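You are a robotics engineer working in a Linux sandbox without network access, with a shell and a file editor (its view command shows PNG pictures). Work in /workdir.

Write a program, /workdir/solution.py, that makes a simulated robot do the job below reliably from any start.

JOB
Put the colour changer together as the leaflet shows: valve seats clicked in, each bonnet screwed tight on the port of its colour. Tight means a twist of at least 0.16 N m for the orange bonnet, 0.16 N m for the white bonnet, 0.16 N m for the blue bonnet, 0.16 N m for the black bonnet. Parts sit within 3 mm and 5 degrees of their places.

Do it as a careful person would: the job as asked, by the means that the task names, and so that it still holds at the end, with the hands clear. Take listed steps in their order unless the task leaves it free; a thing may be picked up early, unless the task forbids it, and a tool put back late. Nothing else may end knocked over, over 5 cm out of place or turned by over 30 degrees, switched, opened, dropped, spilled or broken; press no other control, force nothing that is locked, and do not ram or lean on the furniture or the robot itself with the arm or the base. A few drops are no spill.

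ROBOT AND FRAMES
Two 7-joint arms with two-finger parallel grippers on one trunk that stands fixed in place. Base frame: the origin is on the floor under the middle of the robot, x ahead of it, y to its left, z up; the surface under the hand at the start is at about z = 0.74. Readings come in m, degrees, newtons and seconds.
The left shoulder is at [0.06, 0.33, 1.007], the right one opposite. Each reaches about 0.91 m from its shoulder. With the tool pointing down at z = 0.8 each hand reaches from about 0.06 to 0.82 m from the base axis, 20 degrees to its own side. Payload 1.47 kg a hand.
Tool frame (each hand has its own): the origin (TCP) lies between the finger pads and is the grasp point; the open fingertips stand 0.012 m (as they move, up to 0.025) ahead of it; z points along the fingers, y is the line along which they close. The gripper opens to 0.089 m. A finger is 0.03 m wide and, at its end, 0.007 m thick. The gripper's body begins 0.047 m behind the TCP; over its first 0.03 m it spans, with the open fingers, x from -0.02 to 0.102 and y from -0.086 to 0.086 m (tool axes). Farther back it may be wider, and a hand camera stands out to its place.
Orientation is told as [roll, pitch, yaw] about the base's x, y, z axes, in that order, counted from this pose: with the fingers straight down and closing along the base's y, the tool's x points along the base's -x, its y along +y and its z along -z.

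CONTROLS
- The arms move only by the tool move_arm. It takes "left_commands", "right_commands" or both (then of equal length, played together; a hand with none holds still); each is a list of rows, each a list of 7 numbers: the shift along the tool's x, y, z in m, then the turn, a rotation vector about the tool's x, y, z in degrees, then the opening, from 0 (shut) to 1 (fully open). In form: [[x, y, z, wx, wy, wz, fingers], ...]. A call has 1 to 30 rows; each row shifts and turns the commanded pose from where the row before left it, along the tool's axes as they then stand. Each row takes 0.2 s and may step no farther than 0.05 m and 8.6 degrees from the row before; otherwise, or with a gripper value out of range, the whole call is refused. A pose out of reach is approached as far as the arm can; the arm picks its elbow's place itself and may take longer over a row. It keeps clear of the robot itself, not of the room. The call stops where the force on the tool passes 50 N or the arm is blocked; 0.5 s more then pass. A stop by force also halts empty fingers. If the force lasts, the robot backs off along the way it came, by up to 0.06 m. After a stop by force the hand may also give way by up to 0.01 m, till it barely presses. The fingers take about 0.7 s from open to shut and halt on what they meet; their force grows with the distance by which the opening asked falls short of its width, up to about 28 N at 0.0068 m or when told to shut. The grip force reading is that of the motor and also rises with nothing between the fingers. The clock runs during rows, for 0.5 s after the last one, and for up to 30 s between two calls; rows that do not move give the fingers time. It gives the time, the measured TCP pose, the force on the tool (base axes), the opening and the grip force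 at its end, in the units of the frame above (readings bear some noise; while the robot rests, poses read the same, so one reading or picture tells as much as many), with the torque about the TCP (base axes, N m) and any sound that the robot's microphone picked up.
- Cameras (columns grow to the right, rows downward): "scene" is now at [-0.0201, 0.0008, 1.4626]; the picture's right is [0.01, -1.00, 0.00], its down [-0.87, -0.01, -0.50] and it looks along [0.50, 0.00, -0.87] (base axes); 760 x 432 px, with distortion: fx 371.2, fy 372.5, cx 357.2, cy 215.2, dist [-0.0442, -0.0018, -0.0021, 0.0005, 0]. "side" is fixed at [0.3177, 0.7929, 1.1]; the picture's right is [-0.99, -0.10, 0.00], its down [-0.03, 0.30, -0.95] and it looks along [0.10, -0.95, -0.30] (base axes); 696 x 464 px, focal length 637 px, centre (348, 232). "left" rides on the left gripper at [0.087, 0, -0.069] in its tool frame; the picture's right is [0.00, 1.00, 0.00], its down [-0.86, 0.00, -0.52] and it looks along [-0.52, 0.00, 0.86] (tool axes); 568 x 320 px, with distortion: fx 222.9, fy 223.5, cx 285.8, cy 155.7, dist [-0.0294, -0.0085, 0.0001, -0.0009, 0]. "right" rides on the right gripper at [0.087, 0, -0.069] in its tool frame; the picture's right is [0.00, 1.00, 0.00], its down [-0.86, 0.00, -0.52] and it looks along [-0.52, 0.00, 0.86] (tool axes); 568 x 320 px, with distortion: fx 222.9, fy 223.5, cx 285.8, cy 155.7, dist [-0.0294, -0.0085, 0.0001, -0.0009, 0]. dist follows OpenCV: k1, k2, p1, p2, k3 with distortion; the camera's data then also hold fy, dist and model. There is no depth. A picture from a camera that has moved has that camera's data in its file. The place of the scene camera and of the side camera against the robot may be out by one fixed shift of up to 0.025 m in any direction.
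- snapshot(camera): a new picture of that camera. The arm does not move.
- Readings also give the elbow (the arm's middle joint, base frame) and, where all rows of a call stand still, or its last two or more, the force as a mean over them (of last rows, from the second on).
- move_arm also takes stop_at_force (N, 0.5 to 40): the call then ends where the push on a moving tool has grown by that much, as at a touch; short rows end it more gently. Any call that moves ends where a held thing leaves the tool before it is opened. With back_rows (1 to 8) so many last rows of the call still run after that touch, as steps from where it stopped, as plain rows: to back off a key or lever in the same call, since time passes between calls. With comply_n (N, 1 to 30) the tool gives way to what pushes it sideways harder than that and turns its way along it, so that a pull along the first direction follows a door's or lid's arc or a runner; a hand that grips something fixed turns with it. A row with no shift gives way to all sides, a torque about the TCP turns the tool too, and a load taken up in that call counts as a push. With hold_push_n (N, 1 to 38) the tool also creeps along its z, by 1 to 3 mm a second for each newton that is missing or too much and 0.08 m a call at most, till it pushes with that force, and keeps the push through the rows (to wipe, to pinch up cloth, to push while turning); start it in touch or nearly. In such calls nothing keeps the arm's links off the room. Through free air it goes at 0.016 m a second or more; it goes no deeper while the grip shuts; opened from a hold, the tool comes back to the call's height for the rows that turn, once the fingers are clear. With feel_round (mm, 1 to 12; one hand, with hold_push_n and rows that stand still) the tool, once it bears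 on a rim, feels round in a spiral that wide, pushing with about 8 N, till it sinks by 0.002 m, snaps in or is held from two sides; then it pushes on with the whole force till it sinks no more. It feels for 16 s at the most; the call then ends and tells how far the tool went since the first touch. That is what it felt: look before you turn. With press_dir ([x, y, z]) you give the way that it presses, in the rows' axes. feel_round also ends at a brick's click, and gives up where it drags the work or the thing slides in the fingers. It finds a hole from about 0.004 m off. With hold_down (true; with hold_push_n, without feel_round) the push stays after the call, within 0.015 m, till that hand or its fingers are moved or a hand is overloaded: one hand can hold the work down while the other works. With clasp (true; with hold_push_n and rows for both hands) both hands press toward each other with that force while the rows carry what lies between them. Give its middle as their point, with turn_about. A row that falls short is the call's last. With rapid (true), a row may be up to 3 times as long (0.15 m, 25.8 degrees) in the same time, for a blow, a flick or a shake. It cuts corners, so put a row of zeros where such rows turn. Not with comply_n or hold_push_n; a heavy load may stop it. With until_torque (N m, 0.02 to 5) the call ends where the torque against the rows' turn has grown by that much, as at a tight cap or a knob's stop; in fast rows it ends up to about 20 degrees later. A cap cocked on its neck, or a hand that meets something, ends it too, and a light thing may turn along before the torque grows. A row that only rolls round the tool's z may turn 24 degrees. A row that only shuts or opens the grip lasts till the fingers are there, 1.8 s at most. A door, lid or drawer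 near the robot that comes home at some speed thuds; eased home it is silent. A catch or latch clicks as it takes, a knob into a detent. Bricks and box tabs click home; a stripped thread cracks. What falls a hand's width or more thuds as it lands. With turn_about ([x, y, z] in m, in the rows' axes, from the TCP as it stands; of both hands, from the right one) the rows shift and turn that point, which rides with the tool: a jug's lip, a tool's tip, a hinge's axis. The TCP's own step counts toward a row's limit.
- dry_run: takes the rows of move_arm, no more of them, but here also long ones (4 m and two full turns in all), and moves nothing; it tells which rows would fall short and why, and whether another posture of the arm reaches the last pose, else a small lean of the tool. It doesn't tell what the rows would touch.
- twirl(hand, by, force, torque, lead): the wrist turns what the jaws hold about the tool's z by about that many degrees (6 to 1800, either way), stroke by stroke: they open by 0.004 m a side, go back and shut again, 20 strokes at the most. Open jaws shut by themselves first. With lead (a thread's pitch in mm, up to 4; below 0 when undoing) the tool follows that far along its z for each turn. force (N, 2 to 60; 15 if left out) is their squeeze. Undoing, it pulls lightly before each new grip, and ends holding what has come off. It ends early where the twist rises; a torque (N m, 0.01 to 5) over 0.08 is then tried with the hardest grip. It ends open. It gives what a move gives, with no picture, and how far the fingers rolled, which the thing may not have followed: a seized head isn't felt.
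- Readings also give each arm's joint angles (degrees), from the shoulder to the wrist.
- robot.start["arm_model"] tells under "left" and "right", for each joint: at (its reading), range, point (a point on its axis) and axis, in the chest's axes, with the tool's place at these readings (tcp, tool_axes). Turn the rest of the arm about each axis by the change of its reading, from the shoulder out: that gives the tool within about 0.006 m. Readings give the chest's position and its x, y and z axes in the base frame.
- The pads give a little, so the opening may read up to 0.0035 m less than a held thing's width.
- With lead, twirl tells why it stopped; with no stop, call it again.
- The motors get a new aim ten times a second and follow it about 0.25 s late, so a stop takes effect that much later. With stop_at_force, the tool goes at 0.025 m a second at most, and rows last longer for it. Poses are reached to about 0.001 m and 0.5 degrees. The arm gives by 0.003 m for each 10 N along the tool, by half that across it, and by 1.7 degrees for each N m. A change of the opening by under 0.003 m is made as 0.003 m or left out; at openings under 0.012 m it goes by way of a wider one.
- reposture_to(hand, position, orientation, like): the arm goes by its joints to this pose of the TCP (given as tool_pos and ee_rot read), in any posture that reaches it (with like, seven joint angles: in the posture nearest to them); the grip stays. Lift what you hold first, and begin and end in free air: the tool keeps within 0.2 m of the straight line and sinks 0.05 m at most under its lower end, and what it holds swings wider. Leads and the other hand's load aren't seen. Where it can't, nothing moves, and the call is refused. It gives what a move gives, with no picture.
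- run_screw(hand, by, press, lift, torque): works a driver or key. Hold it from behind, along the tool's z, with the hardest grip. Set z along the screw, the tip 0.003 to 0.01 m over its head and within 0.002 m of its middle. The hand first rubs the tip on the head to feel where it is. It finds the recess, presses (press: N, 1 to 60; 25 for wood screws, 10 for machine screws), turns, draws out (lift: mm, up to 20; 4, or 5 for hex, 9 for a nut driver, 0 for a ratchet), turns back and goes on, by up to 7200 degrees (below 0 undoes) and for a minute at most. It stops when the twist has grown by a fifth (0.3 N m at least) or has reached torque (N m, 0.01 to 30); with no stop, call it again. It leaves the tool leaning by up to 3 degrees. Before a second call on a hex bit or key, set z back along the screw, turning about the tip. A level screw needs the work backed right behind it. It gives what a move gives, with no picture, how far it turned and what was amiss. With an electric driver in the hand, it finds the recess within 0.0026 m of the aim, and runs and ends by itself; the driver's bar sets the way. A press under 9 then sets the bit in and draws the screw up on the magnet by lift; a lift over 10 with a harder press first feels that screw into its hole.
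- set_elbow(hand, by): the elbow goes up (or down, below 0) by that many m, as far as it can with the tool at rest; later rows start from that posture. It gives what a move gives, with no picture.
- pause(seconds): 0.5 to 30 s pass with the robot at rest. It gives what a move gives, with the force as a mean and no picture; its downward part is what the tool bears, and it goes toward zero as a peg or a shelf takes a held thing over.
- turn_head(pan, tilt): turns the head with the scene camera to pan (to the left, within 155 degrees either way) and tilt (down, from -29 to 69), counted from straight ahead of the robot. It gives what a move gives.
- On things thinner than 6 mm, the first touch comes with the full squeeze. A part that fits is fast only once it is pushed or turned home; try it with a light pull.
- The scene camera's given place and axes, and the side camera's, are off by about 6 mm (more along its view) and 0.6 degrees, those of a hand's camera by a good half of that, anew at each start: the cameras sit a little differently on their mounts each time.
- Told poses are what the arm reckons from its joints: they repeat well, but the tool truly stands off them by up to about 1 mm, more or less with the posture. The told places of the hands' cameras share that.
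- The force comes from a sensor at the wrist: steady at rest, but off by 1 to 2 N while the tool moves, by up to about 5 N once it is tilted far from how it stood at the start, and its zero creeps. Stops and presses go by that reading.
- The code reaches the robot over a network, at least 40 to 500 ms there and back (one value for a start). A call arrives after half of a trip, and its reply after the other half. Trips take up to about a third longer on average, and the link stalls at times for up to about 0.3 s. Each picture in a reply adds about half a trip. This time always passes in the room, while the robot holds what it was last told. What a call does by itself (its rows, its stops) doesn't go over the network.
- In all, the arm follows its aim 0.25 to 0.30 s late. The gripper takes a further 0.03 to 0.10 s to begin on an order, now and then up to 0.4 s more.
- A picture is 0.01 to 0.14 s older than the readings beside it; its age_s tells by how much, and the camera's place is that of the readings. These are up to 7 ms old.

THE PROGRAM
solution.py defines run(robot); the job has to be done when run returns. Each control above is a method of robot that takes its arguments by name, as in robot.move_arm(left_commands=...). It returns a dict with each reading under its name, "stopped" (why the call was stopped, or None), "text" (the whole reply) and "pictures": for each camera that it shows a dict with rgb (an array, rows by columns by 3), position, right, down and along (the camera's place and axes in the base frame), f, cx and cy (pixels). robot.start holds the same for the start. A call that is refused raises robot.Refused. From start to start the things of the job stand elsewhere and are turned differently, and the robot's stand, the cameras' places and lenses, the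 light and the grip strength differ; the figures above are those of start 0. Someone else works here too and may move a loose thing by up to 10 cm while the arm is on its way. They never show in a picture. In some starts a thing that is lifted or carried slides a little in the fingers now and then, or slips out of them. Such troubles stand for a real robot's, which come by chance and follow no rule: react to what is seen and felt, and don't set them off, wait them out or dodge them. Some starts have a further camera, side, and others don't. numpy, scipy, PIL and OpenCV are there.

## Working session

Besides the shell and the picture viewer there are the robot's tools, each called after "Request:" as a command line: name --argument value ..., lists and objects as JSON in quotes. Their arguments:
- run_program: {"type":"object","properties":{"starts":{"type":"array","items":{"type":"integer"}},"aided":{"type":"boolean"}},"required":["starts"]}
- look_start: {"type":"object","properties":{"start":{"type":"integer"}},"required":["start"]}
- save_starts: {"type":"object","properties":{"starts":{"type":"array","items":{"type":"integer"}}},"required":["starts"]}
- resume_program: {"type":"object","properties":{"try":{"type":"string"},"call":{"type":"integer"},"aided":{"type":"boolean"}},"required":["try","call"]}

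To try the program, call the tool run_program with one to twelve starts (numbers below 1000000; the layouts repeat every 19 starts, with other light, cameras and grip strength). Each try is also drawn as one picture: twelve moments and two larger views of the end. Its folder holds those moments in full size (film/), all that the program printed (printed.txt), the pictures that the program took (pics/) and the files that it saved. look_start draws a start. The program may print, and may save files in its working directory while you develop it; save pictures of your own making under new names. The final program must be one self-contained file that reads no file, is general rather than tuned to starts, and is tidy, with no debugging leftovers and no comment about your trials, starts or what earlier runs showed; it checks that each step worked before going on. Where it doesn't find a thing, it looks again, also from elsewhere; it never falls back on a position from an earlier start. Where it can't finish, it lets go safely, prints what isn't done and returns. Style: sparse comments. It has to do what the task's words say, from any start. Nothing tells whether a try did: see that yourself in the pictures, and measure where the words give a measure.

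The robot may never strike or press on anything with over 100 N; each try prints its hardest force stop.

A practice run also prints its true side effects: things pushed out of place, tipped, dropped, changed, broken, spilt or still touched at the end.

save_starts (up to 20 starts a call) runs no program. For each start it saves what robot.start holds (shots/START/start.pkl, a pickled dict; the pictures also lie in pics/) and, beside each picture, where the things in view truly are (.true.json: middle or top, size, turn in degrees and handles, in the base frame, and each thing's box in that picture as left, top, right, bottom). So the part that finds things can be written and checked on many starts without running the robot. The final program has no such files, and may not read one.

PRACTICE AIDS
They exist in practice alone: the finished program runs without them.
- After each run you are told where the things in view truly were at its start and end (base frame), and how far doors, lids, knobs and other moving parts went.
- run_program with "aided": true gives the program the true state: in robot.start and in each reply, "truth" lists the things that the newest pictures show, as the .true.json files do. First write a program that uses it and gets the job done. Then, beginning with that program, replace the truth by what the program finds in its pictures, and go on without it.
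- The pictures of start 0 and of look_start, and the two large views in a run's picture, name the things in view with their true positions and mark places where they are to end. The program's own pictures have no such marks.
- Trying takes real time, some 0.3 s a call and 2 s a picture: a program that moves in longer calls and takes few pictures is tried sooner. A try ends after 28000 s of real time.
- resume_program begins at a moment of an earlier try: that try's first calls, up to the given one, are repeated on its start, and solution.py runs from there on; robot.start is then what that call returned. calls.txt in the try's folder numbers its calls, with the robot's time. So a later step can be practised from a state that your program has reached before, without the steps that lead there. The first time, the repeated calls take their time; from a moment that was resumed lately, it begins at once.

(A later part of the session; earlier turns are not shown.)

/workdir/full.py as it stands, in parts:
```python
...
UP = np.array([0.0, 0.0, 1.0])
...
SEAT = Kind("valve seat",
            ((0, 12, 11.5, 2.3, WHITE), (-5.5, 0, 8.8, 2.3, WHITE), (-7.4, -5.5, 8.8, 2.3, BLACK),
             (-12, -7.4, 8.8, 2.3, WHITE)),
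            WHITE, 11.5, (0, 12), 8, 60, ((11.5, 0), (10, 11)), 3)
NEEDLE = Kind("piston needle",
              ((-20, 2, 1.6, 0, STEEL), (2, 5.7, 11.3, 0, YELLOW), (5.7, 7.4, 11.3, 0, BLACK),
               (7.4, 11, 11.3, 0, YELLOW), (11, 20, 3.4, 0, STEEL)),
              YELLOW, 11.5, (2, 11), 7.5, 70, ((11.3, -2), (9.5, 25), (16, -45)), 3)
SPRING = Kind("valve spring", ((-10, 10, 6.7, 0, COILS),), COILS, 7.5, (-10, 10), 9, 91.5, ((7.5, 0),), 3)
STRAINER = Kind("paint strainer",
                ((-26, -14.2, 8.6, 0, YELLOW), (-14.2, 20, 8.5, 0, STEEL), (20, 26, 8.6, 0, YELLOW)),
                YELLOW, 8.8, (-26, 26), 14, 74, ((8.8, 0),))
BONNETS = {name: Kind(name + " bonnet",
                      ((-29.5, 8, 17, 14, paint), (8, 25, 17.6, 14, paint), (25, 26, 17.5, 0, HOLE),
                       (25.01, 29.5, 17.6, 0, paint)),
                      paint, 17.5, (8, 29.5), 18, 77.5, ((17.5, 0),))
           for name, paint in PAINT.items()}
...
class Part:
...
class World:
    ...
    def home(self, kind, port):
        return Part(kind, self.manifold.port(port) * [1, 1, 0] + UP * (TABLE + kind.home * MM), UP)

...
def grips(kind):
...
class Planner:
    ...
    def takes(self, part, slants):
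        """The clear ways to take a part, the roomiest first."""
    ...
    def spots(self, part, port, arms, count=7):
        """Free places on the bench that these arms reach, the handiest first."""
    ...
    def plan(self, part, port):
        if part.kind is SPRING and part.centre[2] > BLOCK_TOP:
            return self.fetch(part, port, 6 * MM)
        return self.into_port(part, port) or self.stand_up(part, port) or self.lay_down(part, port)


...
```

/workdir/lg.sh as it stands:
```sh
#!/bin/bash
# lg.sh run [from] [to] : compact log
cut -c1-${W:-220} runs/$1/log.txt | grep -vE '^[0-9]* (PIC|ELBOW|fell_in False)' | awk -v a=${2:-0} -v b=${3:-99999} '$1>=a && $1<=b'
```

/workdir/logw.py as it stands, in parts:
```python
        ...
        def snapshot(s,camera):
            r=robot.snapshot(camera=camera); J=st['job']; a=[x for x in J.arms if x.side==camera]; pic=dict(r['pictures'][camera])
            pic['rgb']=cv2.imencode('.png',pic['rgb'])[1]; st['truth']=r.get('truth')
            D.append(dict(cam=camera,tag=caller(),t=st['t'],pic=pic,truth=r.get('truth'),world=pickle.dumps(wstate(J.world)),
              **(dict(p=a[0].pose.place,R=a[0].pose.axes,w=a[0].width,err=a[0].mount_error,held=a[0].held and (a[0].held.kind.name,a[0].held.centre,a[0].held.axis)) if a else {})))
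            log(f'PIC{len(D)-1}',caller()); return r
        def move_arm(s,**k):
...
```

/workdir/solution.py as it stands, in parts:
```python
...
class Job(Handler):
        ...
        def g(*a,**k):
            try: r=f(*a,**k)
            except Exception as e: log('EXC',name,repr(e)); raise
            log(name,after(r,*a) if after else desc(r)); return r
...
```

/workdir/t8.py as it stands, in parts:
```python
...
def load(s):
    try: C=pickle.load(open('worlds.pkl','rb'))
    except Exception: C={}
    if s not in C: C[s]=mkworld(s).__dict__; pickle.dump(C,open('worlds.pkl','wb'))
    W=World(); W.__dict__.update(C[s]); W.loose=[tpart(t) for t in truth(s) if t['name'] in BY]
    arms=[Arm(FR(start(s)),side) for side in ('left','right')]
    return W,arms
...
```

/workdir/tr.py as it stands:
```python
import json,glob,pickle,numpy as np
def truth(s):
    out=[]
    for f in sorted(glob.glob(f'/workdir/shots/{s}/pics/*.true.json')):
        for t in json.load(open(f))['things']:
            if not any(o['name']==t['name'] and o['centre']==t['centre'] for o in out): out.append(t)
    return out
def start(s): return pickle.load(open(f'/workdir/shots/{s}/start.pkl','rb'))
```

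```bash
cd /workdir; cat src/50_world.py; cat logw.py; cat mk.sh build.sh ed.py
```

```text
# ---------------------------------------------------------------- what is where

MANIFOLD_BOXES = (((-0.041, -0.146, -0.048), (0.041, 0.146, -0.039)), ((-0.025, -0.125, -0.048), (0.025, 0.125, 0)),
                  ((0, -0.1, -0.048), (0.04, 0.1, -0.018)))
FITTING_BOX = (0.025, -0.008, -0.034), (0.042, 0.008, -0.018)
STAND_BOX = (-0.045, -0.075, -0.01), (0.045, 0.075, 0)
SLEEVES, PEGS = (np.array([[x, y, 0] for y in (-0.05, 0, 0.05)]) for x in (0.024, -0.024))
STAND_POSTS = np.concatenate([SLEEVES, PEGS])
GOOD_MATCH = 0.3


def box_distance(points, low, high):
    out = np.maximum(np.subtract(low, points), points - high)
    return np.linalg.norm(np.maximum(out, 0), axis=1) + np.minimum(out.max(1), 0)


def cylinder_distance(points, centre, axis, radius, half):
    offset = points - centre
    along = offset @ axis
    out, beyond = np.sqrt(np.maximum((offset ** 2).sum(1) - along ** 2, 0)) - radius, np.abs(along) - half
    return np.hypot(np.maximum(out, 0), np.maximum(beyond, 0)) + np.minimum(np.maximum(out, beyond), 0)


def part_points(part, grow=0.0):
    rims = [circle(12) * (r * MM + grow) + UP * (z * MM + np.sign(z) * grow)
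            for low, high, r, _, _ in part.kind.tubes for z in (low, high)]
    return np.concatenate(rims) @ frame(part.axis, heading(0)).T + part.centre


class World:
    def __init__(self):
        self.manifold = self.leaflet = self.stand = None
        self.loose = []
        self.fitted = {port: [] for port in PORTS}
        self.bench_edge = self.bare_cells = None
        self.last_seen = {}
        self.phantoms = []      # (kind, place) of sightings that a closer look disproved
        self.misses = []        # (kind, place) where the fingers shut on nothing

    def home(self, kind, port):
        return Part(kind, self.manifold.port(port) * [1, 1, 0] + UP * (TABLE + kind.home * MM), UP)

    def shift(self, by):
        for thing in filter(None, [self.manifold, self.leaflet, self.stand, *self.loose]):
            thing.centre = thing.centre + by
        self.bench_edge, self.bare_cells = self.bench_edge + by[:2], self.bare_cells + by

    def fitted_parts(self):
        return [self.home(kind, port) for port, kinds in self.fitted.items() for kind in kinds]

    def missing(self, kind):
        return kind.count - sum(kind in kinds for kinds in self.fitted.values())

    def unfound(self, kind):
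        return self.missing(kind) - sum(part.kind is kind for part in self.loose)

    def leaflet_distance(self, points):
        x, y, z = self.leaflet.local(points).T
        return np.max([z * np.sin(LEAFLET_LEAN) - x * np.cos(LEAFLET_LEAN), np.abs(y) - 0.21, z - 0.265, x - 0.2], 0)

    def room(self, points, skip=None):
        """Each point's distance from everything on the bench but one part."""
        return self.distance(points, [part for part in self.loose if part is not skip])

    def distance(self, points, parts):
        """Each point's distance from the manifold, the leaflet, the stand, the robot and some parts."""
        room = self.leaflet_distance(points) - 8 * MM
        robot_side = np.maximum(points[:, 0] - 0.18, points[:, 2] - TABLE - 0.06)
        room = np.minimum(room, robot_side + 0.02 * (points[:, 0] > 0.18))
        low = points[:, 2] < TABLE + 0.14
        p = points[low]
        if not len(p):
            return room
        near = [box_distance(self.manifold.local(p), *box) for box in MANIFOLD_BOXES]
        cylinders = [(self.manifold.port(port), UP, 13.5 * MM, NECK_TOP - BLOCK_TOP) for port in PORTS]
        cylinders += [(q.centre, q.axis, q.kind.radius + MM, q.kind.half) for q in parts + self.fitted_parts()]
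        if self.stand:
            near.append(box_distance(self.stand.local(p), *STAND_BOX))
            cylinders += [(post, UP, 6 * MM, 24 * MM) for post in self.stand.world(SLEEVES)]
            cylinders += [(post, UP, 3.5 * MM, 10 * MM) for post in self.stand.world(PEGS)]
        first, last = p.min(0) - 0.08, p.max(0) + 0.08
        near += [cylinder_distance(p, *c) for c in cylinders if (c[0] > first).all() and (c[0] < last).all()]
        room[low] = np.minimum(room[low], np.min(near, 0))
        return room

    def floors(self, point):
        """The heights of the level surfaces that may carry a part seen at a point."""
        surfaces = [(self.manifold, *box) for box in MANIFOLD_BOXES[:2]] + [(self.stand, *STAND_BOX)] * bool(self.stand)
        floors = [TABLE]
        for fixture, _, high in surfaces:
            inside = (np.array(high[:2]) - np.abs(fixture.local(point)[:2])).min()
            if inside > -0.012:
                floors = floors * int(inside < 0.015) + [fixture.centre[2] + high[2]]
        return floors

    def on_bench(self, points):
        normals = unit(np.roll(self.bench_edge, -1, 0) - self.bench_edge) @ [[0, 1], [-1, 0]]
        return ((points[..., None, :2] - self.bench_edge) * normals).sum(-1).min(-1)

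    def paint_manifold(self, view, mask):
        for box in MANIFOLD_BOXES:
            view.cover(mask, self.manifold.world(box_corners(*box)), 1)

    def paint_backdrop(self, view):
        self.paint_manifold(view, view.backdrop)
        view.cover(view.backdrop, self.manifold.world(box_corners(*MANIFOLD_BOXES[1]) * [1, 1, 0]), 2)

    def paint_ports(self, view, mask):
        for port in PORTS:
            neck = self.manifold.port(port) + 13.5 * MM * circle(12)
            view.cover(mask, np.concatenate([neck, neck + UP * (NECK_TOP - BLOCK_TOP)]), 1)
            view.cover(mask, self.manifold.world(box_corners(*FITTING_BOX) + [0, PORTS[port], 0]), 1)
        for part in self.fitted_parts():
            view.cover(mask, part_points(part, 1.5 * MM), 1)

    def work_area(self, view):
        """The pixels in which a loose part may show."""
        rows, columns = np.mgrid[:view.height:4, :view.width:4]
        ground = view.on_level(np.stack([columns, rows], -1) + 1.5, TABLE + 0.015).reshape(-1, 3)
        beside = self.manifold.local(ground)
        inside = ((self.on_bench(ground) > -0.012) & (self.leaflet_distance(ground) > 0.008)
                  & (np.abs(beside[:, 1]) < 0.48) & (beside[:, 0] < 0.12))
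        area = cv2.resize(inside.reshape(rows.shape).astype(np.float32), None, fx=4, fy=4,
                          interpolation=cv2.INTER_NEAREST)
        return area[:view.height, :view.width] * view.clear

    def on_posts(self, view, kind):
        """Needles in the stand's sleeves, or springs on its pegs."""
        posts, rise, hidden = (SLEEVES, 22 * MM, 23 * MM) if kind is NEEDLE else (PEGS, 10 * MM, -1 * MM)
        found = []
        for post in self.stand.world(posts):
            if lookup(view.clear, view.pixels(post[None] + UP * rise))[0]:
                part = refine(Part(kind, post + UP * rise, UP, sunk_to=STAND_TOP + hidden), [view])
                found += [part] * int(np.linalg.norm((part.centre - post)[:2]) < 6 * MM)
        return found

    def detect(self, view, wanted, least, close=True):
        """Up to so many parts of each kind that a picture shows besides the known ones, the surest first."""
        taken = np.zeros_like(view.clear)
        self.paint_ports(view, taken)
        if not close:
            self.paint_manifold(view, taken)
        for part in self.loose:
            view.cover(taken, part_points(part), 1)
        allowed = self.work_area(view) * (1 - taken)
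        candidates = []
        for kind, count in wanted.items():
            for uv in seeds(view, kind, allowed, count + 4):
                floors = {floor for z in (TABLE, BLOCK_TOP) for floor in self.floors(view.on_level(uv, z + 0.012))
                          if (floor > TABLE + 0.03) == (z > TABLE)} or {TABLE}
                candidates += search(view, kind, uv, [pose for floor in floors for pose in rests(kind, floor)])[:1]
            if self.stand and kind in (NEEDLE, SPRING):
                candidates += self.on_posts(view, kind)
        found = []
        for part in sorted(candidates, key=lambda p: -p.merit - 6 * p.kind.half):
            body = np.zeros_like(taken)
            view.cover(body, part_points(part), 1)
            if (part.score > least - 0.1 * (part.sunk_to > 0) and (body * taken).sum() < 0.45 * body.sum()
                    and self.may_be_at(part) and not view.on_stripe(part)
                    and all(k is not part.kind or np.linalg.norm(p - part.centre) > 0.012 for k, p in self.phantoms)
                    and sum(p.kind is part.kind for p in found) < wanted[part.kind]):
                taken = np.maximum(taken, body)
                found.append(part)
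        return found

    def may_be_at(self, part, skip=None):
        twins = [p for p in self.loose if p.kind is part.kind and p is not skip and not p.doubtful]
        return bool(part.sunk_to) or (
            self.on_bench(part.centre) > -0.005 and self.distance(part.centre[None], twins)[0] > -2 * MM
            and part_points(part)[:, 2].min() > min(self.floors(part.centre)) - 2 * MM)

    def hidden(self, part, eye):
        sight = part.centre + np.outer(np.arange(0.02, 0.12, 0.005), unit(eye - part.centre))
        return self.room(sight, part).min() < 2 * MM

    def track(self, view, part, span=0.013):
        """A known part's place in a close picture, or None where it doesn't show there."""
        turns = (0,) if abs(part.axis[2]) > 0.95 else (0, 0.25, -0.25)
        found = search(view, part.kind, view.pixels(part.centre),
                       [(part.centre[2], spin(UP * turn) @ part.axis) for turn in turns], span, part.sunk_to, 1)
        if found and found[0].score > (0.13 if part.kind is SPRING else 0.2) and self.may_be_at(found[0], part):
            return found[0]
        return None

    def identify(self, views, guess):
        """The pose that explains several close pictures best, for a part near a guess; None if none does."""
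        kind = guess.kind
        poses = [pose for floor in self.floors(guess.centre) for pose in rests(kind, floor)]
        options = [p for view in views for p in search(view, kind, view.pixels(guess.centre), poses, 0.013, best=4)]
        options += [Part(kind, p.centre, -p.axis) for p in options if abs(p.axis[2]) < 0.3 and kind is not SPRING]
        if self.stand and kind in (NEEDLE, SPRING):
            options += [p for p in self.on_posts(views[0], kind) if np.linalg.norm(p.centre - guess.centre) < 0.02]
        options = [refine(p, views) for p in options]
        options = sorted((p for p in options if self.may_be_at(p, guess)), key=lambda p: -p.merit)
        if not options:
            return None
        best = options[0]
        askew = max((refine(p, views, free=1) for p in options[:4]), key=lambda p: p.score * self.may_be_at(p, guess))
        if askew.score > 1.2 * best.score and self.may_be_at(askew, guess):
            best = askew
        return right_way_round(best, views) if best.score > 0.22 else None

    def doubt(self, part):
        if not part.doubtful and not part.sunk_to:
            part.doubtful, self.last_seen[part.kind] = True, part.centre

    def forget(self, part, phantom=False):
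        self.loose = [p for p in self.loose if p is not part]
        self.phantoms += [(part.kind, part.centre)] * phantom
        if not part.doubtful:
            self.last_seen[part.kind] = part.centre

    def update(self, view, target):
        """Follows the stand and the target's neighbours in a close picture, and drops those that are gone."""
        if self.stand:
            stand = settle(view, stand_outline, self.stand, (6, 3, 2))
            if stand.score > GOOD_MATCH and lookup(view.clear, view.pixels(stand.world(STAND_POSTS))).sum() > 3:
                self.stand = stand
        for part in list(self.loose):
            if (part is not target and np.linalg.norm(part.centre - view.place) < 0.3
                    and lookup(view.clear, view.pixels(part_points(part, 4 * MM))).min() > 0.5):
                if lookup(view.gate(BENCH, 1.3), view.pixels(part_points(part, -3 * MM))).mean() > 0.75:
                    self.forget(part)
                elif np.linalg.norm(part.centre - target.centre) < 0.1 and not self.hidden(part, view.place):
                    seen = self.track(view, part)
                    if seen and seen.score > GOOD_MATCH:
                        part.centre, part.axis = seen.centre, seen.axis
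                    elif not seen or seen.score < 0.24:
                        self.doubt(part)

    def find_leaflet(self, view):
        guess = Fixture(self.manifold.world([0.1, 0, TABLE - BLOCK_TOP]), self.manifold.yaw)
        view.clear, clear = view.clear.copy(), view.clear
        hidden = np.zeros_like(clear)
        self.paint_manifold(view, hidden)
        self.paint_ports(view, hidden)
        view.clear *= 1 - hidden
        leaflet = settle(view, leaflet_outline, scan(view, leaflet_outline, guess, 0.14, np.arange(-30, 31, 2), 2.6))
        view.clear = clear
        self.leaflet = leaflet

    def find_stand(self, view):
        step = 4 * MM
        pale, cells = top_view(view, WHITE, STAND_TOP, step)
        flat = cells.reshape(-1, 3)
        usable = ((self.on_bench(flat) > 0) & (self.leaflet.local(flat)[:, 0] < -0.01)
                  & (box_distance(self.manifold.local(flat) * [1, 1, 0], (-0.04, -0.14, -1), (0.1, 0.14, 1)) > 0))
        patch = cv2.blur(pale * usable.reshape(pale.shape), (19, 19))
        guess = Fixture(cells[np.unravel_index(patch.argmax(), patch.shape)], 0.0)
        stand = settle(view, stand_outline, scan(view, stand_outline, guess, 0.06, np.arange(-90, 90, 4), 2.6))
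        if stand.score < 0.2:
            return
        if self.stand:
            stand.yaw += np.pi * round((self.stand.yaw - stand.yaw) / np.pi)
            for part in self.loose:
                if part.sunk_to:
                    part.centre = stand.world(self.stand.local(part.centre))
            self.stand = stand
        else:
            fits = []
            for self.stand in (stand, stand.nudged(np.array([0, 0, 0, np.pi]))):
                fits.append((sum(p.score for p in self.on_posts(view, NEEDLE)), self.stand))
            self.stand = max(fits, key=lambda fit: fit[0])[1]

    def find_bench(self, view):
        step = 4 * MM
        bench, cells = top_view(view, BENCH, TABLE, step)
        bench = cv2.morphologyEx((cv2.blur(bench, (3, 3)) > 0.5).astype(np.uint8), cv2.MORPH_OPEN, np.ones((3, 3)))
        _, labels, stats, _ = cv2.connectedComponentsWithStats(cv2.dilate(bench, np.ones((7, 7))))
        bench *= labels == 1 + stats[1:, cv2.CC_STAT_AREA].argmax()
        hull = cv2.convexHull(cells[bench > 0][:, :2].astype(np.float32))
        self.bench_edge = cv2.approxPolyDP(hull, 3 * MM, True)[:, 0].astype(float)
        return bench, cells

    def take_survey(self, view):
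        """Everything on the bench, from a picture of the whole of it."""
        if self.leaflet is None:
            self.find_leaflet(view)
        bench, cells = self.find_bench(view)
        self.find_stand(view)
        for part in list(self.loose):
            if lookup(view.gate(BENCH, 1.3), view.pixels(part_points(part, -3 * MM))).mean() > 0.85:
                self.forget(part)
        self.loose += self.detect(view, {kind: self.unfound(kind) for kind in KINDS if self.unfound(kind) > 0},
                                  0.22, close=False)
        known = np.zeros_like(view.clear)
        for part in self.loose:
            view.cover(known, part_points(part, 8 * MM), 1)
        bare = ((bench > 0) | (lookup(known, view.pixels(cells)) > 0.5)).astype(np.uint8)
        bare = cv2.morphologyEx(bare, cv2.MORPH_CLOSE, np.ones((6, 6)))
        space = cv2.distanceTransform(np.pad(bare, 1), cv2.DIST_L2, 5)[1:-1, 1:-1] * 4 * MM
        self.bare_cells = cells[::3, ::3][space[::3, ::3] > 0.035]


# ======== dev wrapper (not part of the solution)
import pickle,time,traceback,sys,re
np.set_printoptions(precision=1,suppress=True,linewidth=200)
_run=run
NEAR={}; MAXN=2; DROP={}; DROPLEN=.3; LAST=99
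#OPT
del STEPS[LAST:]
def run(robot):
    rng=np.random.default_rng(int(robot.start['pictures']['scene']['rgb'].sum())); D=[]; LOG=open('log.txt','w'); st={'t':0,'job':None,'truth':None}
    def log(*a): print(f"{st['t']:.0f}",*a,file=LOG,flush=True)
    def caller(): return '/'.join(f.name for f in traceback.extract_stack()[:-2] if hasattr(Job,f.name) and f.name not in('assemble','fit','picture','hand_picture','hover','go'))
    class R:
        def __getattr__(s,n): return getattr(robot,n)
        def snapshot(s,camera):
            r=robot.snapshot(camera=camera); J=st['job']; a=[x for x in J.arms if x.side==camera]; pic=dict(r['pictures'][camera])
            pic['rgb']=cv2.imencode('.png',pic['rgb'])[1]; st['truth']=r.get('truth')
            D.append(dict(cam=camera,tag=caller(),t=st['t'],pic=pic,truth=r.get('truth'),world=pickle.dumps(wstate(J.world)),
              **(dict(p=a[0].pose.place,R=a[0].pose.axes,w=a[0].width,err=a[0].mount_error,held=a[0].held and (a[0].held.kind.name,a[0].held.centre,a[0].held.axis)) if a else {})))
            log(f'PIC{len(D)-1}',caller()); return r
        def move_arm(s,**k):
            side='left' if 'left_commands' in k else 'right'; arm=[a for a in st['job'].arms if a.side==side][0]; rows=k[side+'_commands']
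            if arm.held and st.get('grip') is None: st['grip']=1; st['fuse']=rng.uniform(.02,DROPLEN) if rng.uniform()<DROP.get(arm.held.kind.name.split()[-1],0) else 9e9
            if not arm.held: st['grip']=None
            if arm.held and len(k)==1:
                for i,row in enumerate(rows):
                    st['fuse']-=np.linalg.norm(row[:3])
                    if st['fuse']<0:
                        st['fuse']=9e9; o=arm.held.width/.089+.09; robot.move_arm(**{side+'_commands':rows[:i+1]+[[0]*6+[o]]*3}); k={side+'_commands':[[0]*7]}; log('TESTDROP'); break
            r=robot.move_arm(**k); st['t']=r['time_s']
            if caller().endswith('tighten'): st.setdefault('tw',[]).append(r[side+'_wrist_torque'][2])
            o={a:b for a,b in k.items() if 'commands' not in a and a!='press_dir'}
            if o or r['stopped'] or r.get('heard'):
                x=[f'{kk[-22:]}={v}' for kk,v in r.items() if 'touch' in kk or 'reach' in kk or 'felt' in kk or 'feel' in kk]
                log(' ',caller().split('/')[-1],side[0],*[f'{a[:5]}={b}' for a,b in o.items()],np.array(r[side+'_tool_pos'])*1000,'F',np.array(r[side+'_ft_force']),'tz',r[side+'_wrist_torque'][2],'w',r[side+'_gripper_width'],re.sub(r'stopped in row|\([a-z]* hand\)|; the commanded.*|the force on the tool changed by as much as was asked|and bears again, or is held from two sides','',str(r['stopped'] or ''))[:110],r.get('heard') or '',*x)
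            return r
        def set_elbow(s,**k):
            a=[a for a in st['job'].arms if a.side==k['hand']][0]; r=robot.set_elbow(**k); log('ELBOW',a.joints[2],r[k['hand']+'_joint angles'][2],(r[k['hand']+'_tool_pos']-a.pose.place)*1000,round(r['time_s']-st['t'],1),r['stopped'] or ''); st['t']=r['time_s']; return r
        def dry_run(s,**k):
            r=robot.dry_run(**k)
            if 'every row' not in r['text']: log('DRY',r['text'][:200])
            return r
        def reposture_to(s,**k):
            log('REPOSTURE',k['hand'])
            try: return robot.reposture_to(**k)
            except robot.Refused as e: log('REF',e); raise
    def wstate(W):
        f=lambda x: x and (x.centre,x.yaw)
        return dict(manifold=f(W.manifold),leaflet=f(W.leaflet),stand=f(W.stand),edge=W.bench_edge,loose=[(p.kind.name,p.centre,p.axis,p.sunk_to) for p in W.loose],fitted={k:[x.name for x in v] for k,v in W.fitted.items()})
    def terr(p):
        T=[t for t in st['truth'] or [] if t['name']==p.kind.name]
        if not T: return ''
        t=min(T,key=lambda t:np.linalg.norm(t['centre']-p.centre)); return f"err {(p.centre-t['centre'])*1000} tilt {p.tilt:.0f}/{t['tilt']}"
    def desc(x):
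        if isinstance(x,Part): return f'<{x.kind.name} {x.centre*1000} t{x.tilt:.0f} s{x.score:.2f} {terr(x)}>'
        if isinstance(x,Move): return f'<move {x.arm.side} sl{x.grip.slant} L{int(x.grip.lengthwise)} op{x.opening*1000:.0f} port{int(x.into_port)} short{x.short*1000:.0f} c{x.cost:.1f} roll {x.arm.roll(x.take):.0f}>{x.arm.roll(x.put):.0f} put{x.put.place*1000} {desc(x.part)}>'
        if isinstance(x,Kind): return x.name
        if isinstance(x,(tuple,list)): return ' '.join(map(desc,x))
        if isinstance(x,(float,np.floating)): return f'{x:.4f}'
        return str(x) if isinstance(x,(str,bool,type(None))) else ''
    def wrap(obj,name,after=None):
        f=getattr(obj,name)
        def g(*a,**k):
            try: r=f(*a,**k)
            except Exception as e: log('EXC',name,repr(e)); raise
            log(name,after(r,*a) if after else desc(r)); return r
        setattr(obj,name,g)
    init=Job.__init__; ent=Job.enter
    def enter(s,move,port):
        a=move.arm; n=move.grip.kind.name.split()[-1]
        if rng.uniform()<NEAR.get(n,0) and st.setdefault('nd',{}).get(n,0)<MAXN:
            st['nd'][n]=st['nd'].get(n,0)+1
            s.hover(a,move.put.shifted(np.array([rng.uniform(-.025,.005),rng.uniform(-.02,.02),entry_height(move.grip.kind)]))); log('TESTDROP near')
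            a.send([[0]*6+[a.held.width/.089+.09]]*3); a.send([[0]*7])
        return ent(s,move,port)
    Job.enter=enter
    def ini(s,r): init(s,r); st['job']=s
    Job.__init__=ini
    for n in ('prepare','examine','enter','feel_top','turn_bonnet','fell_in'): wrap(Job,n)
    wrap(Job,'advance',lambda r,s,k,p:f'DONE {k.name} {p}' if r else ''); wrap(Job,'gauge',lambda r,s,a:f'{a.side} {a.height_error*1000:.1f}')
    wrap(Job,'survey',lambda r,s:' '.join(f'{p.kind.name.split()[-1][:3]}{p.score:.2f}' for p in s.world.loose)+f' {s.world.manifold.centre*1000}')
    wrap(Job,'check_grip',lambda r,s,a:desc(a.held.part(a.pose)))
    wrap(World,'detect'); wrap(Job,'tighten',lambda r,*a:f"{r} {st.pop('tw',[])}")
    wrap(World,'forget',lambda r,s,p,*a:desc(p)+caller()) if 0 else 0
    try: _run(R())
    except Exception: traceback.print_exc(file=sys.stdout); log(traceback.format_exc())
    finally:
        log('END cpu',time.process_time()); pickle.dump(D,open('data.pkl','wb'))
#!/bin/bash
cd /workdir; ./build.sh; (cat full.py; sed "s/^#OPT/$1/" logw.py) > solution.py; python3 -m pyflakes full.py 2>/dev/null; python3 -c "import solution"
#!/bin/bash
cd /workdir; cat src/*.py > ${1:-full.py}
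B,V,SC,A,W,P,J,S=['/workdir/src/'+x for x in ('10_base.py','20_vision.py','30_scene.py','40_arm.py','50_world.py','60_plan.py','70_job.py','80_steps.py')]
def sub(p,a,b,n=1):
    s=open(p).read(); assert a in s,(p,a); open(p,'w').write(s.replace(a,b) if n==0 else s.replace(a,b,n))
def between(p,a,b,new):
    s=open(p).read(); i=s.index(a); j=s.index(b,i) if b else len(s); open(p,'w').write(s[:i]+new+s[j:])
```

```bash
cd /workdir; W=220 ./lg.sh 028_start62 0 2000 | grep -E "prepare|EXC|TESTDROP|DONE" | head -40; grep -n "def rests" -A22 src/20_vision.py
```

```text
64 prepare <move left sl0 L0 op34 port1 short0 c0.6 roll 61>68 put[588.3 102.8 829. ] <valve seat [345.2  29.8 751.9] t0 s0.46 err [ 0.2 -0.2 -0.1] tilt 0/0>>
76 TESTDROP
80 EXC enter Setback('the valve seat slipped out of the left hand')
80 EXC advance Setback('the valve seat slipped out of the left hand')
102 prepare <move left sl0 L0 op34 port1 short0 c0.6 roll 56>53 put[588.3 102.8 829. ] <valve seat [333.5 -80.6 751.9] t0 s0.48 err [ 0.5 -0.6 -0.1] tilt 0/0>>
141 advance DONE valve seat orange
145 prepare <move left sl0 L0 op34 port1 short0 c0.6 roll 58>59 put[588.3  40.8 829. ] <valve seat [ 367.1 -155.6  752. ] t0 s0.46 err [ 0.1 -0.6 -0. ] tilt 0/0>>
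156 TESTDROP
160 EXC enter Setback('the valve seat slipped out of the left hand')
160 EXC advance Setback('the valve seat slipped out of the left hand')
188 prepare <move left sl80 L0 op34 port1 short0 c2.7 roll 264>255 put[575.4  27.9 823.1] <valve seat [484.4  -3.6 749.9] t79 s0.43 err [ 0.4  0.4 -0.1] tilt 79/79>>
246 advance DONE valve seat white
257 prepare <move left sl0 L0 op31 port0 short2 c0.1 roll 133>128 put[472.5 157.  769.2] <valve seat [457.1 118.5 751.4] t180 s0.39 err [ 0.1 -0.5 -0.6] tilt 180/180>>
288 prepare <move left sl0 L0 op31 port0 short2 c0.1 roll 308>314 put[472.5  97.  769.3] <valve seat [473.4 157.1 751.6] t180 s0.00 err [ 0.4  0.1 -0.4] tilt 180/180>>
315 prepare <move left sl0 L0 op30 port0 short2 c0.1 roll 89>83 put[472.5 157.  769.3] <valve seat [471.1  98.1 751.2] t180 s0.00 err [ 0.1 -0.9 -0.8] tilt 180/180>>
351 prepare <move left sl0 L0 op30 port0 short2 c0.0 roll 233>239 put[472.5  97.  769.2] <valve seat [472.5 154.8 751.4] t180 s0.00 >>
381 prepare <move left sl0 L0 op31 port0 short2 c0.1 roll 44>38 put[472.5 157.  769.3] <valve seat [474.1  97.  751.5] t180 s0.00 err [ 0.1  0.  -0.5] tilt 180/180>>
418 prepare <move left sl0 L0 op31 port0 short2 c0.1 roll 218>224 put[472.5  97.  769.3] <valve seat [472.  157.2 751.5] t180 s0.00 err [ 0.   0.2 -0.5] tilt 180/180>>
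428 TESTDROP
431 EXC advance Setback('the valve seat slipped out of the left hand')
460 prepare <move left sl0 L0 op31 port0 short2 c0.0 roll 74>68 put[472.5 157.  769.3] <valve seat [472.2 101.7 751.4] t180 s0.31 >>
492 prepare <move left sl0 L0 op31 port0 short2 c0.1 roll 248>254 put[472.5  97.  769.2] <valve seat [472.7 155.1 751.4] t180 s0.00 >>
524 prepare <move left sl0 L0 op31 port0 short2 c0.1 roll 104>98 put[472.5 157.1 769.3] <valve seat [471.3  97.7 751.4] t180 s0.00 >>
552 prepare <move left sl0 L0 op30 port0 short2 c0.1 roll 293>299 put[472.5  97.  769.3] <valve seat [471.8 157.3 751.2] t180 s0.00 >>
582 prepare <move left sl0 L0 op30 port0 short2 c0.1 roll 149>143 put[472.5 157.  769.2] <valve seat [472.9  97.9 751.6] t180 s0.00 err [-0.1 -0.1 -0.4] tilt 180/180>>
612 prepare <move left sl0 L0 op31 port0 short2 c0.2 roll 278>284 put[472.5  97.  769.3] <valve seat [473.7 156.3 751.4] t180 s0.00 err [ 0.7 -0.7 -0.6] tilt 180/180>>
645 prepare <move left sl0 L0 op30 port0 short2 c0.1 roll 119>113 put[472.5 157.  769.3] <valve seat [472.2  98.4 751.3] t180 s0.00 >>
678 prepare <move left sl0 L0 op30 port0 short2 c0.3 roll 173>179 put[472.5  97.  769.2] <valve seat [472.3 157.7 751.3] t180 s0.00 err [ 0.3 -0.3 -0.7] tilt 180/180>>
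710 prepare <move left sl0 L0 op31 port0 short2 c0.1 roll 315>308 put[472.5 157.  769.3] <valve seat [473.6  95.4 751.5] t180 s0.00 err [ 0.6 -0.6 -0.5] tilt 180/180>>
739 prepare <move left sl0 L0 op30 port0 short2 c0.0 roll 113>119 put[472.5  97.  769.2] <valve seat [473.5 154.8 751.4] t180 s0.00 err [ 0.5 -0.2 -0.6] tilt 180/180>>
360:def rests(kind, floor):
361-    """The ways a part can rest on a level surface, as (height of its middle, axis)."""
362-    poses = [(floor + kind.half, axis) for axis in {NEEDLE: (), SPRING: (UP,)}.get(kind, (UP, -UP))]
363-    step = 15 if kind.half > 15 * MM else 30
364-    for height, slope in kind.lying:
365-        poses += [(floor + height * MM, heading(a, slope)) for a in range(0, 180 if kind is SPRING else 360, step)]
366-    return poses
367-
368-
369-def search(view, kind, uv, poses, span=0.0, sunk_to=0.0, best=3):
370-    """The best fits of a part whose middle lies near a pixel."""
371-    view = view.suited_to(kind)
372-    size = view.pixel_size(view.on_level(uv, poses[0][0]))
373-    gap = 1.3 * 2 ** max(0, round(np.log2(max(kind.radius, 0.6 * kind.half) / size / 7)))
374-    span = max(span, kind.half if kind in (STRAINER, NEEDLE) else 0.7 * kind.radius)
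375-    steps = np.arange(-int(span / size / gap) - 1, int(span / size / gap) + 2) * gap
376-    shifts = np.array(list(itertools.product(steps, steps)))
377-    found = []
378-    for z, axis in poses:
379-        fit = view.match(view.outline_of(Part(kind, view.on_level(uv, z), axis, 0, sunk_to), gap), gap, shifts)
380-        found.append((fit.max() + 0.08 * (axis[2] > 0.95), z, axis, shifts[fit.argmax()]))
381-    found.sort(key=lambda f: -f[0])
382-    chosen = []
```

```bash
cd /workdir; cat > t25.py <<'E'
from t8 import *
import sys
W,arms=load(0); P=Planner(W,arms)
for kind in (SEAT,STRAINER,NEEDLE,SPRING,BONNETS['white']):
    spot=P.spots(W.home(SEAT,'white'),'white',arms[1:])[0]
    part=Part(kind,spot+UP*kind.half,-UP); W.loose.append(part)
    T=P.takes(part,lambda g:True)
    print(kind.name,collections.Counter((t[1].slant,t[1].lengthwise) for t in T))
    print('  grips',collections.Counter(g.slant for g in grips(kind)))
    m=P.plan(part,'white'); print('  plan',m and (m.grip.slant,m.into_port,m.short,m.cost))
    W.loose.remove(part)
E
python3 t25.py
```

```text
valve seat Counter()
  grips Counter({90: 20, -90: 14, 80: 13, 20: 10, -70: 9, 70: 9, 110: 8, -110: 8, 35: 6, 45: 5, -45: 5, 55: 5, -55: 5, 135: 3, -135: 3, 0: 1})
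  plan None
paint strainer Counter({(160, np.False_): 438, (-160, np.False_): 432, (-135, np.False_): 332, (-110, np.False_): 112, (135, np.False_): 78})
  grips Counter({90: 36, -90: 30, 80: 28, 20: 26, 110: 26, -110: 26, 35: 22, 45: 22, -45: 22, -70: 22, 70: 22, 135: 22, -135: 22, 55: 20, -55: 20, 160: 20, -160: 20, 0: 1})
  plan None
piston needle Counter()
  grips Counter({90: 18, 80: 13, -90: 12, 20: 8, -70: 8, 70: 8, 110: 6, -110: 6, 35: 4, 45: 4, -45: 4, 55: 4, -55: 4, 0: 1, 135: 1, -135: 1})
  plan None
valve spring Counter({(0, np.False_): 24})
  grips Counter({90: 13, -90: 7, 20: 4, 80: 4, 110: 4, -110: 4, 35: 3, 135: 3, -135: 3, 45: 2, -45: 2, 55: 2, -55: 2, -70: 2, 70: 2, 160: 2, -160: 2, 0: 1})
  plan None
white bonnet Counter({(160, np.False_): 129, (-160, np.False_): 123, (-135, np.False_): 50, (-110, np.False_): 30})
  grips Counter({90: 36, -90: 30, 80: 27, 20: 25, -70: 24, 70: 24, 110: 22, -110: 22, 35: 21, 45: 21, -45: 21, 55: 20, -55: 20, 135: 13, -135: 13, 160: 8, -160: 8, 0: 1})
  plan (-135, False, np.float64(0.015546579270484528), np.float64(6.177347745472574))
```

```bash
cd /workdir; W=200 ./lg.sh 028_start61 0 2000 | grep -n -E "sl70" | head; W=200 ./lg.sh 028_start61 0 2000 | grep -m1 -A32 -E "prepare.*sl70"
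```

```text
39:194 prepare <move left sl70 L0 op34 port1 short7 c3.9 roll 332>264 put[627.4  73.7 813.6] <valve seat [402.3 -47.1 749.6] t79 s0.34 err [-0.7 -0.1 -0.4] tilt 79/79>>
54:315 prepare <move left sl70 L0 op34 port1 short7 c3.8 roll 333>264 put[627.4  73.7 813.6] <valve seat [402.3 -47.4 749.5] t79 s0.00 err [-0.7 -0.4 -0.5] tilt 79/79>>
69:429 prepare <move left sl70 L0 op34 port1 short7 c3.7 roll 334>264 put[627.4  73.7 813.6] <valve seat [402.7 -48.9 749.5] t79 s0.00 err [-1.3  0.1 -0.5] tilt 79/79>>
83:518 prepare <move left sl70 L0 op34 port1 short0 c2.3 roll 33>111 put[637.2 110.3 818.6] <valve seat [537.8  23.9 749.4] t79 s0.00 err [-1.2 -0.1 -0.6] tilt 79/79>>
194 prepare <move left sl70 L0 op34 port1 short7 c3.9 roll 332>264 put[627.4  73.7 813.6] <valve seat [402.3 -47.1 749.6] t79 s0.34 err [-0.7 -0.1 -0.4] tilt 79/79>>
208   pick l stop_=5 [402.4 -43.7 770.3] F [0.4 0.  0.3] tz 0.01 w 0.0341  
214 check_grip <valve seat [562.2  90.9 810.2] t0 s0.00 err [ 0.2 -0.1 -0.8] tilt 0/1>
222   feel_way_in l stop_=4 [627.1  74.  822.7] F [-0.3 -0.1  1.7] tz -0.13 w 0.0211  10 :  
239   feel_way_in l hold_=8 feel_=5 [623.3  69.6 818. ] F [-1.3 -0.8  9.4] tz -0.16 w 0.0211    since the first touch=[-0.0037, -0.0041, -0.0042]
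240 check_grip <valve seat [633.8  87.1 842.8] t1 s0.00 err [-0.2  0.1 -1.2] tilt 1/1>
246   feel_way_in l stop_=4 [627.3  74.1 822.7] F [-0.5 -0.2  1.6] tz -0.19 w 0.0211  12 :  
264   feel_way_in l hold_=8 feel_=5 [618.3  60.8 818.3] F [0.5 1.9 8. ] tz -0.19 w 0.0211    since the first touch=[-0.0087, -0.0132, -0.0045]
265 check_grip <valve seat [626.9  76.8 843.1] t1 s0.00 err [-0.1  0.8 -1.9] tilt 1/1>
270   feel_way_in l stop_=4 [626.5  74.1 822.8] F [-0.6 -0.2  1.4] tz -0.2 w 0.0211  11 :  
288   feel_way_in l hold_=8 feel_=5 [621.7  65.6 818.1] F [-0.5  0.4  8.9] tz -0.17 w 0.0211    since the first touch=[-0.0047, -0.0082, -0.0046]
289 EXC enter Setback('the valve seat does not go into the white port')
289 EXC advance Setback('the valve seat does not go into the white port')
300   set_down l stop_=3 [402.1 -44.2 770. ] F [ 0.4 -0.2  0.1] tz 0.01 w 0.0211  16 :  
315 examine <valve seat [402.3 -47.4 749.5] t79 s0.36 err [-0.7 -0.4 -0.5] tilt 79/79>
315 prepare <move left sl70 L0 op34 port1 short7 c3.8 roll 333>264 put[627.4  73.7 813.6] <valve seat [402.3 -47.4 749.5] t79 s0.00 err [-0.7 -0.4 -0.5] tilt 79/79>>
328   pick l stop_=5 [401.3 -44.3 770.5] F [ 0.4 -0.4  0.1] tz 0.01 w 0.0337  
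334 check_grip <valve seat [562.9  88.8 810.6] t0 s0.00 err [-0.1 -0.2 -0.4] tilt 0/1>
340   feel_way_in l stop_=4 [628.7  73.9 822.7] F [-0.6 -0.1  1.3] tz -0.16 w 0.0211  11 :  
357   feel_way_in l hold_=8 feel_=5 [618.   59.1 818.5] F [ 2.  -0.8  7.8] tz -0.21 w 0.0211    since the first touch=[-0.0107, -0.0148, -0.004]
358 check_grip <valve seat [627.7  76.2 843.7] t1 s0.00 err [-0.3  0.2 -0.3] tilt 1/0>
364   feel_way_in l stop_=4 [627.4  74.  823. ] F [-0.7 -0.3  1.5] tz -0.18 w 0.0211  11 :  
380   feel_way_in l hold_=8 feel_=5 [621.7  68.  818.7] F [-0.1 -0.9  1. ] tz -0.16 w 0.0211  10 : it sank    since the first touch=[-0.0058, -0.0062, -0.0039]
381 check_grip <valve seat [632.2  84.9 848.5] t1 s0.00 err [ 0.2 -0.1 -0.5] tilt 1/0>
386   feel_way_in l stop_=4 [627.6  73.9 822.8] F [-0.2 -0.3  1.3] tz -0.15 w 0.0211  11 :  
403   feel_way_in l hold_=8 feel_=5 [620.8  84.2 818.5] F [-1.2  0.5  8. ] tz -0.16 w 0.0211    since the first touch=[-0.0066, 0.0103, -0.0041]
404 EXC enter Setback('the valve seat does not go into the white port')
404 EXC advance Setback('the valve seat does not go into the white port')
414   set_down l stop_=3 [402.5 -45.5 770.3] F [ 0.  -0.7  0.4] tz 0.02 w 0.0211  14 :  
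429 examine <valve seat [402.7 -48.9 749.5] t79 s0.35 err [-1.3  0.1 -0.5] tilt 79/79>
429 prepare <move left sl70 L0 op34 port1 short7 c3.7 roll 334>264 put[627.4  73.7 813.6] <valve seat [402.7 -48.9 749.5] t79 s0.00 err [-1.3  0.1 -0.5] tilt 79/79>>
443   pick l stop_=5 [401.3 -46.5 770.3] F [0.3 0.1 0. ] tz 0.0 w 0.0341  
445 TESTDROP
```

```bash
cd /workdir; ls runs/028_start61; ls runs/028_start61/film; grep -n -E " (2[12][0-9]|23[0-9]|240)(\.[0-9]+)? " runs/028_start61/calls.txt | cut -c1-260 | head -20; head -c 600 runs/028_start61/calls.txt
```

```text
calls.txt
data.pkl
film
film.png
log.txt
pics
printed.txt
solution.py
00_0s.png
01_23s.png
02_64s.png
03_100s.png
04_146s.png
05_208s.png
06_325s.png
07_473s.png
08_652s.png
09_761s.png
10_890s.png
11_1025s.png
167:167 210.8 s move_arm
168:168 210.9 s dry_run
169:169 214.1 s move_arm
170:170 214.1 s snapshot
171:171 215.5 s set_elbow
172:172 215.6 s dry_run
173:173 216.8 s move_arm
174:174 217.6 s move_arm
175:175 218.4 s move_arm
176:176 219.2 s move_arm
177:177 221.8 s move_arm
178:178 239.0 s move_arm
179:179 240.0 s move_arm
180:180 240.1 s snapshot
181:181 240.2 s dry_run
1 0.1 s dry_run
2 4.8 s move_arm
3 5.8 s set_elbow
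4 6.5 s move_arm
5 9.6 s reposture_to
6 10.4 s move_arm
7 11.5 s turn_head
8 11.5 s snapshot
9 17.3 s turn_head
10 17.4 s snapshot
11 19.0 s set_elbow
12 19.0 s dry_run
13 23.2 s move_arm
14 23.3 s snapshot
15 23.4 s dry_run
16 24.9 s move_arm
17 25.0 s snapshot
18 25.1 s dry_run
19 27.9 s move_arm
20 28.0 s snapshot
21 28.1 s dry_run
22 30.9 s move_arm
23 31.0 s snapshot
24 32.1 s set_elbow
25 32.2 s dry_run
26 35.0 s move_arm
27 35.0 s snapshot
28 36.2 s set_elbow
29 36.2 s dry_run
30 39.0 s move_arm
31 39.1 s snapshot
32 40.8 s move_arm
33 
```

```bash
cd /workdir; grep -n "PIC" runs/028_start61/log.txt | awk '$1+0>0' | sed -n 1,200p | grep -E ":(2[0-9][0-9]) " | head; cat t11.py
```

```text
89:214 PIC28 advance/enter/enter/check_grip
94:240 PIC29 advance/enter/enter/check_grip
98:265 PIC30 advance/enter/enter/check_grip
from t9 import *
D=rdata(sys.argv[1]); ims=[]
for i in map(int,sys.argv[2:]):
    d=D[i]; v=dview(d); im=v.rgb[...,::-1].copy(); cv2.putText(im,f"{i} t{d['t']:.0f} {d['tag'][-40:]}",(2,12),0,.45,(0,0,255)); ims.append(im)
mont(ims,3 if len(ims)>4 else 2,'v/a.png')
```

```bash
cd /workdir; cat > solution.py <<'E'
def run(robot):
    S=robot.start
    print({k:v for k,v in S.items() if k.startswith('left') or k in('stopped',)})
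    for c in ('scene','left','side'):
        try: robot.snapshot(camera=c)
        except Exception as e: print(e)
    for i in range(3):
        import numpy as np
        from scipy.spatial.transform import Rotation
        R=Rotation.from_euler('xyz',S['left_ee_rot'],degrees=True).as_matrix()@np.diag([-1,1,-1])
        r=robot.move_arm(left_commands=[[*(np.array([0,0,-.003])@R),0,0,0,0]]+[[0]*7]*3)
        print(r['left_tool_pos'],r['left_ft_force'],r['left_wrist_torque'],r['left_ee_rot'])
E
```

```text
(no output)
```

Request:
resume_program --try "028_start61" --call 177 --aided true

```text
start 61: the program ran to its end; ended at 227 s after 6 calls; force stops 0; side effects: cc seat2 is still touched; picture: runs/029_start61/film.png
truly, at the start (base frame, m): piston needle middle [0.515, -0.067, 0.772], turned 86.0 degrees; valve spring middle [0.467, -0.063, 0.76], turned 86.0 degrees; piston needle middle [0.512, -0.117, 0.772], turned 86.0 degrees; valve spring middle [0.464, -0.113, 0.76], turned 86.0 degrees; piston needle middle [0.508, -0.167, 0.772], turned 86.0 degrees; valve spring middle [0.46, -0.163, 0.76], turned 86.0 degrees; paint strainer middle [0.453, 0.359, 0.766], turned 48.0 degrees; valve seat middle [0.578, 0.392, 0.752], turned -102.0 degrees; valve seat middle [0.486, 0.026, 0.752], turned -96.0 degrees; valve seat middle [0.399, -0.108, 0.752], turned -92.0 degrees; orange bonnet middle [0.648, 0.347, 0.757], turned 65.0 degrees; white bonnet middle [0.465, 0.209, 0.757], turned -123.0 degrees; blue bonnet middle [0.427, 0.02, 0.757], turned 111.0 degrees; black bonnet middle [0.529, 0.094, 0.757], turned 23.0 degrees; needle stand middle [0.488, -0.115, 0.757], turned -94.0 degrees; red sample middle [0.687, -0.3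, 0.755], turned -87.0 degrees
truly, at the end (base frame, m): piston needle middle [0.515, -0.067, 0.772], turned 86.0 degrees; valve spring middle [0.467, -0.063, 0.76], turned 86.0 degrees; piston needle middle [0.512, -0.117, 0.772], turned 86.0 degrees; valve spring middle [0.464, -0.113, 0.76], turned 86.0 degrees; piston needle middle [0.508, -0.167, 0.772], turned 86.0 degrees; valve spring middle [0.46, -0.163, 0.76], turned 86.0 degrees; paint strainer middle [0.453, 0.359, 0.766], turned 48.0 degrees; valve seat middle [0.638, 0.153, 0.8], turned -131.0 degrees; valve seat middle [0.453, 0.026, 0.752], turned 125.0 degrees; valve seat middle [0.637, 0.09, 0.816], turned 128.0 degrees; orange bonnet middle [0.648, 0.347, 0.757], turned 65.0 degrees; white bonnet middle [0.465, 0.209, 0.757], turned -123.0 degrees; blue bonnet middle [0.421, 0.018, 0.758], turned -159.0 degrees; black bonnet middle [0.528, 0.097, 0.758], turned 113.0 degrees; leaflet middle [0.831, 0.048, 0.873], turned -88.0 degrees; needle stand middle [0.488, -0.115, 0.757], turned -94.0 degrees
{'stopped': "stopped in row 10 (left hand): the force on the tool changed by as much as was asked; the commanded pose now lies on the row's line, as far along as the tool got", 'left_tool_pos': [0.6269, 0.0741, 0.8226], 'left_ee_rot': [-0.4, 70.4, -120.3], 'left_ft_force': [-0.3, -0.1, 1.7], 'left_wrist_torque': [-0.14, 0.06, -0.13], 'left_gripper_width': 0.0211, 'left_finger_force': 28.1, 'left_joint angles': [49.5, 57.5, -6.9, 73.9, -60.5, 85.0, 131.8], 'left_elbow': [0.2431, 0.125, 1.1201], "left joints allow a turn about the tool's z of": [310.0, -90.0]}
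[0.6269, 0.074, 0.8225] [-2.5, 0.4, 6.5] [-0.1, 0.02, -0.11] [0.1, 70.6, -119.7]
[0.6268, 0.0739, 0.8224] [-5.2, 1.0, 11.4] [-0.02, 0.0, -0.11] [0.5, 70.8, -119.3]
[0.6268, 0.0738, 0.8223] [-7.5, 1.9, 16.5] [0.06, 0.04, -0.12] [0.7, 71.0, -119.1]
```

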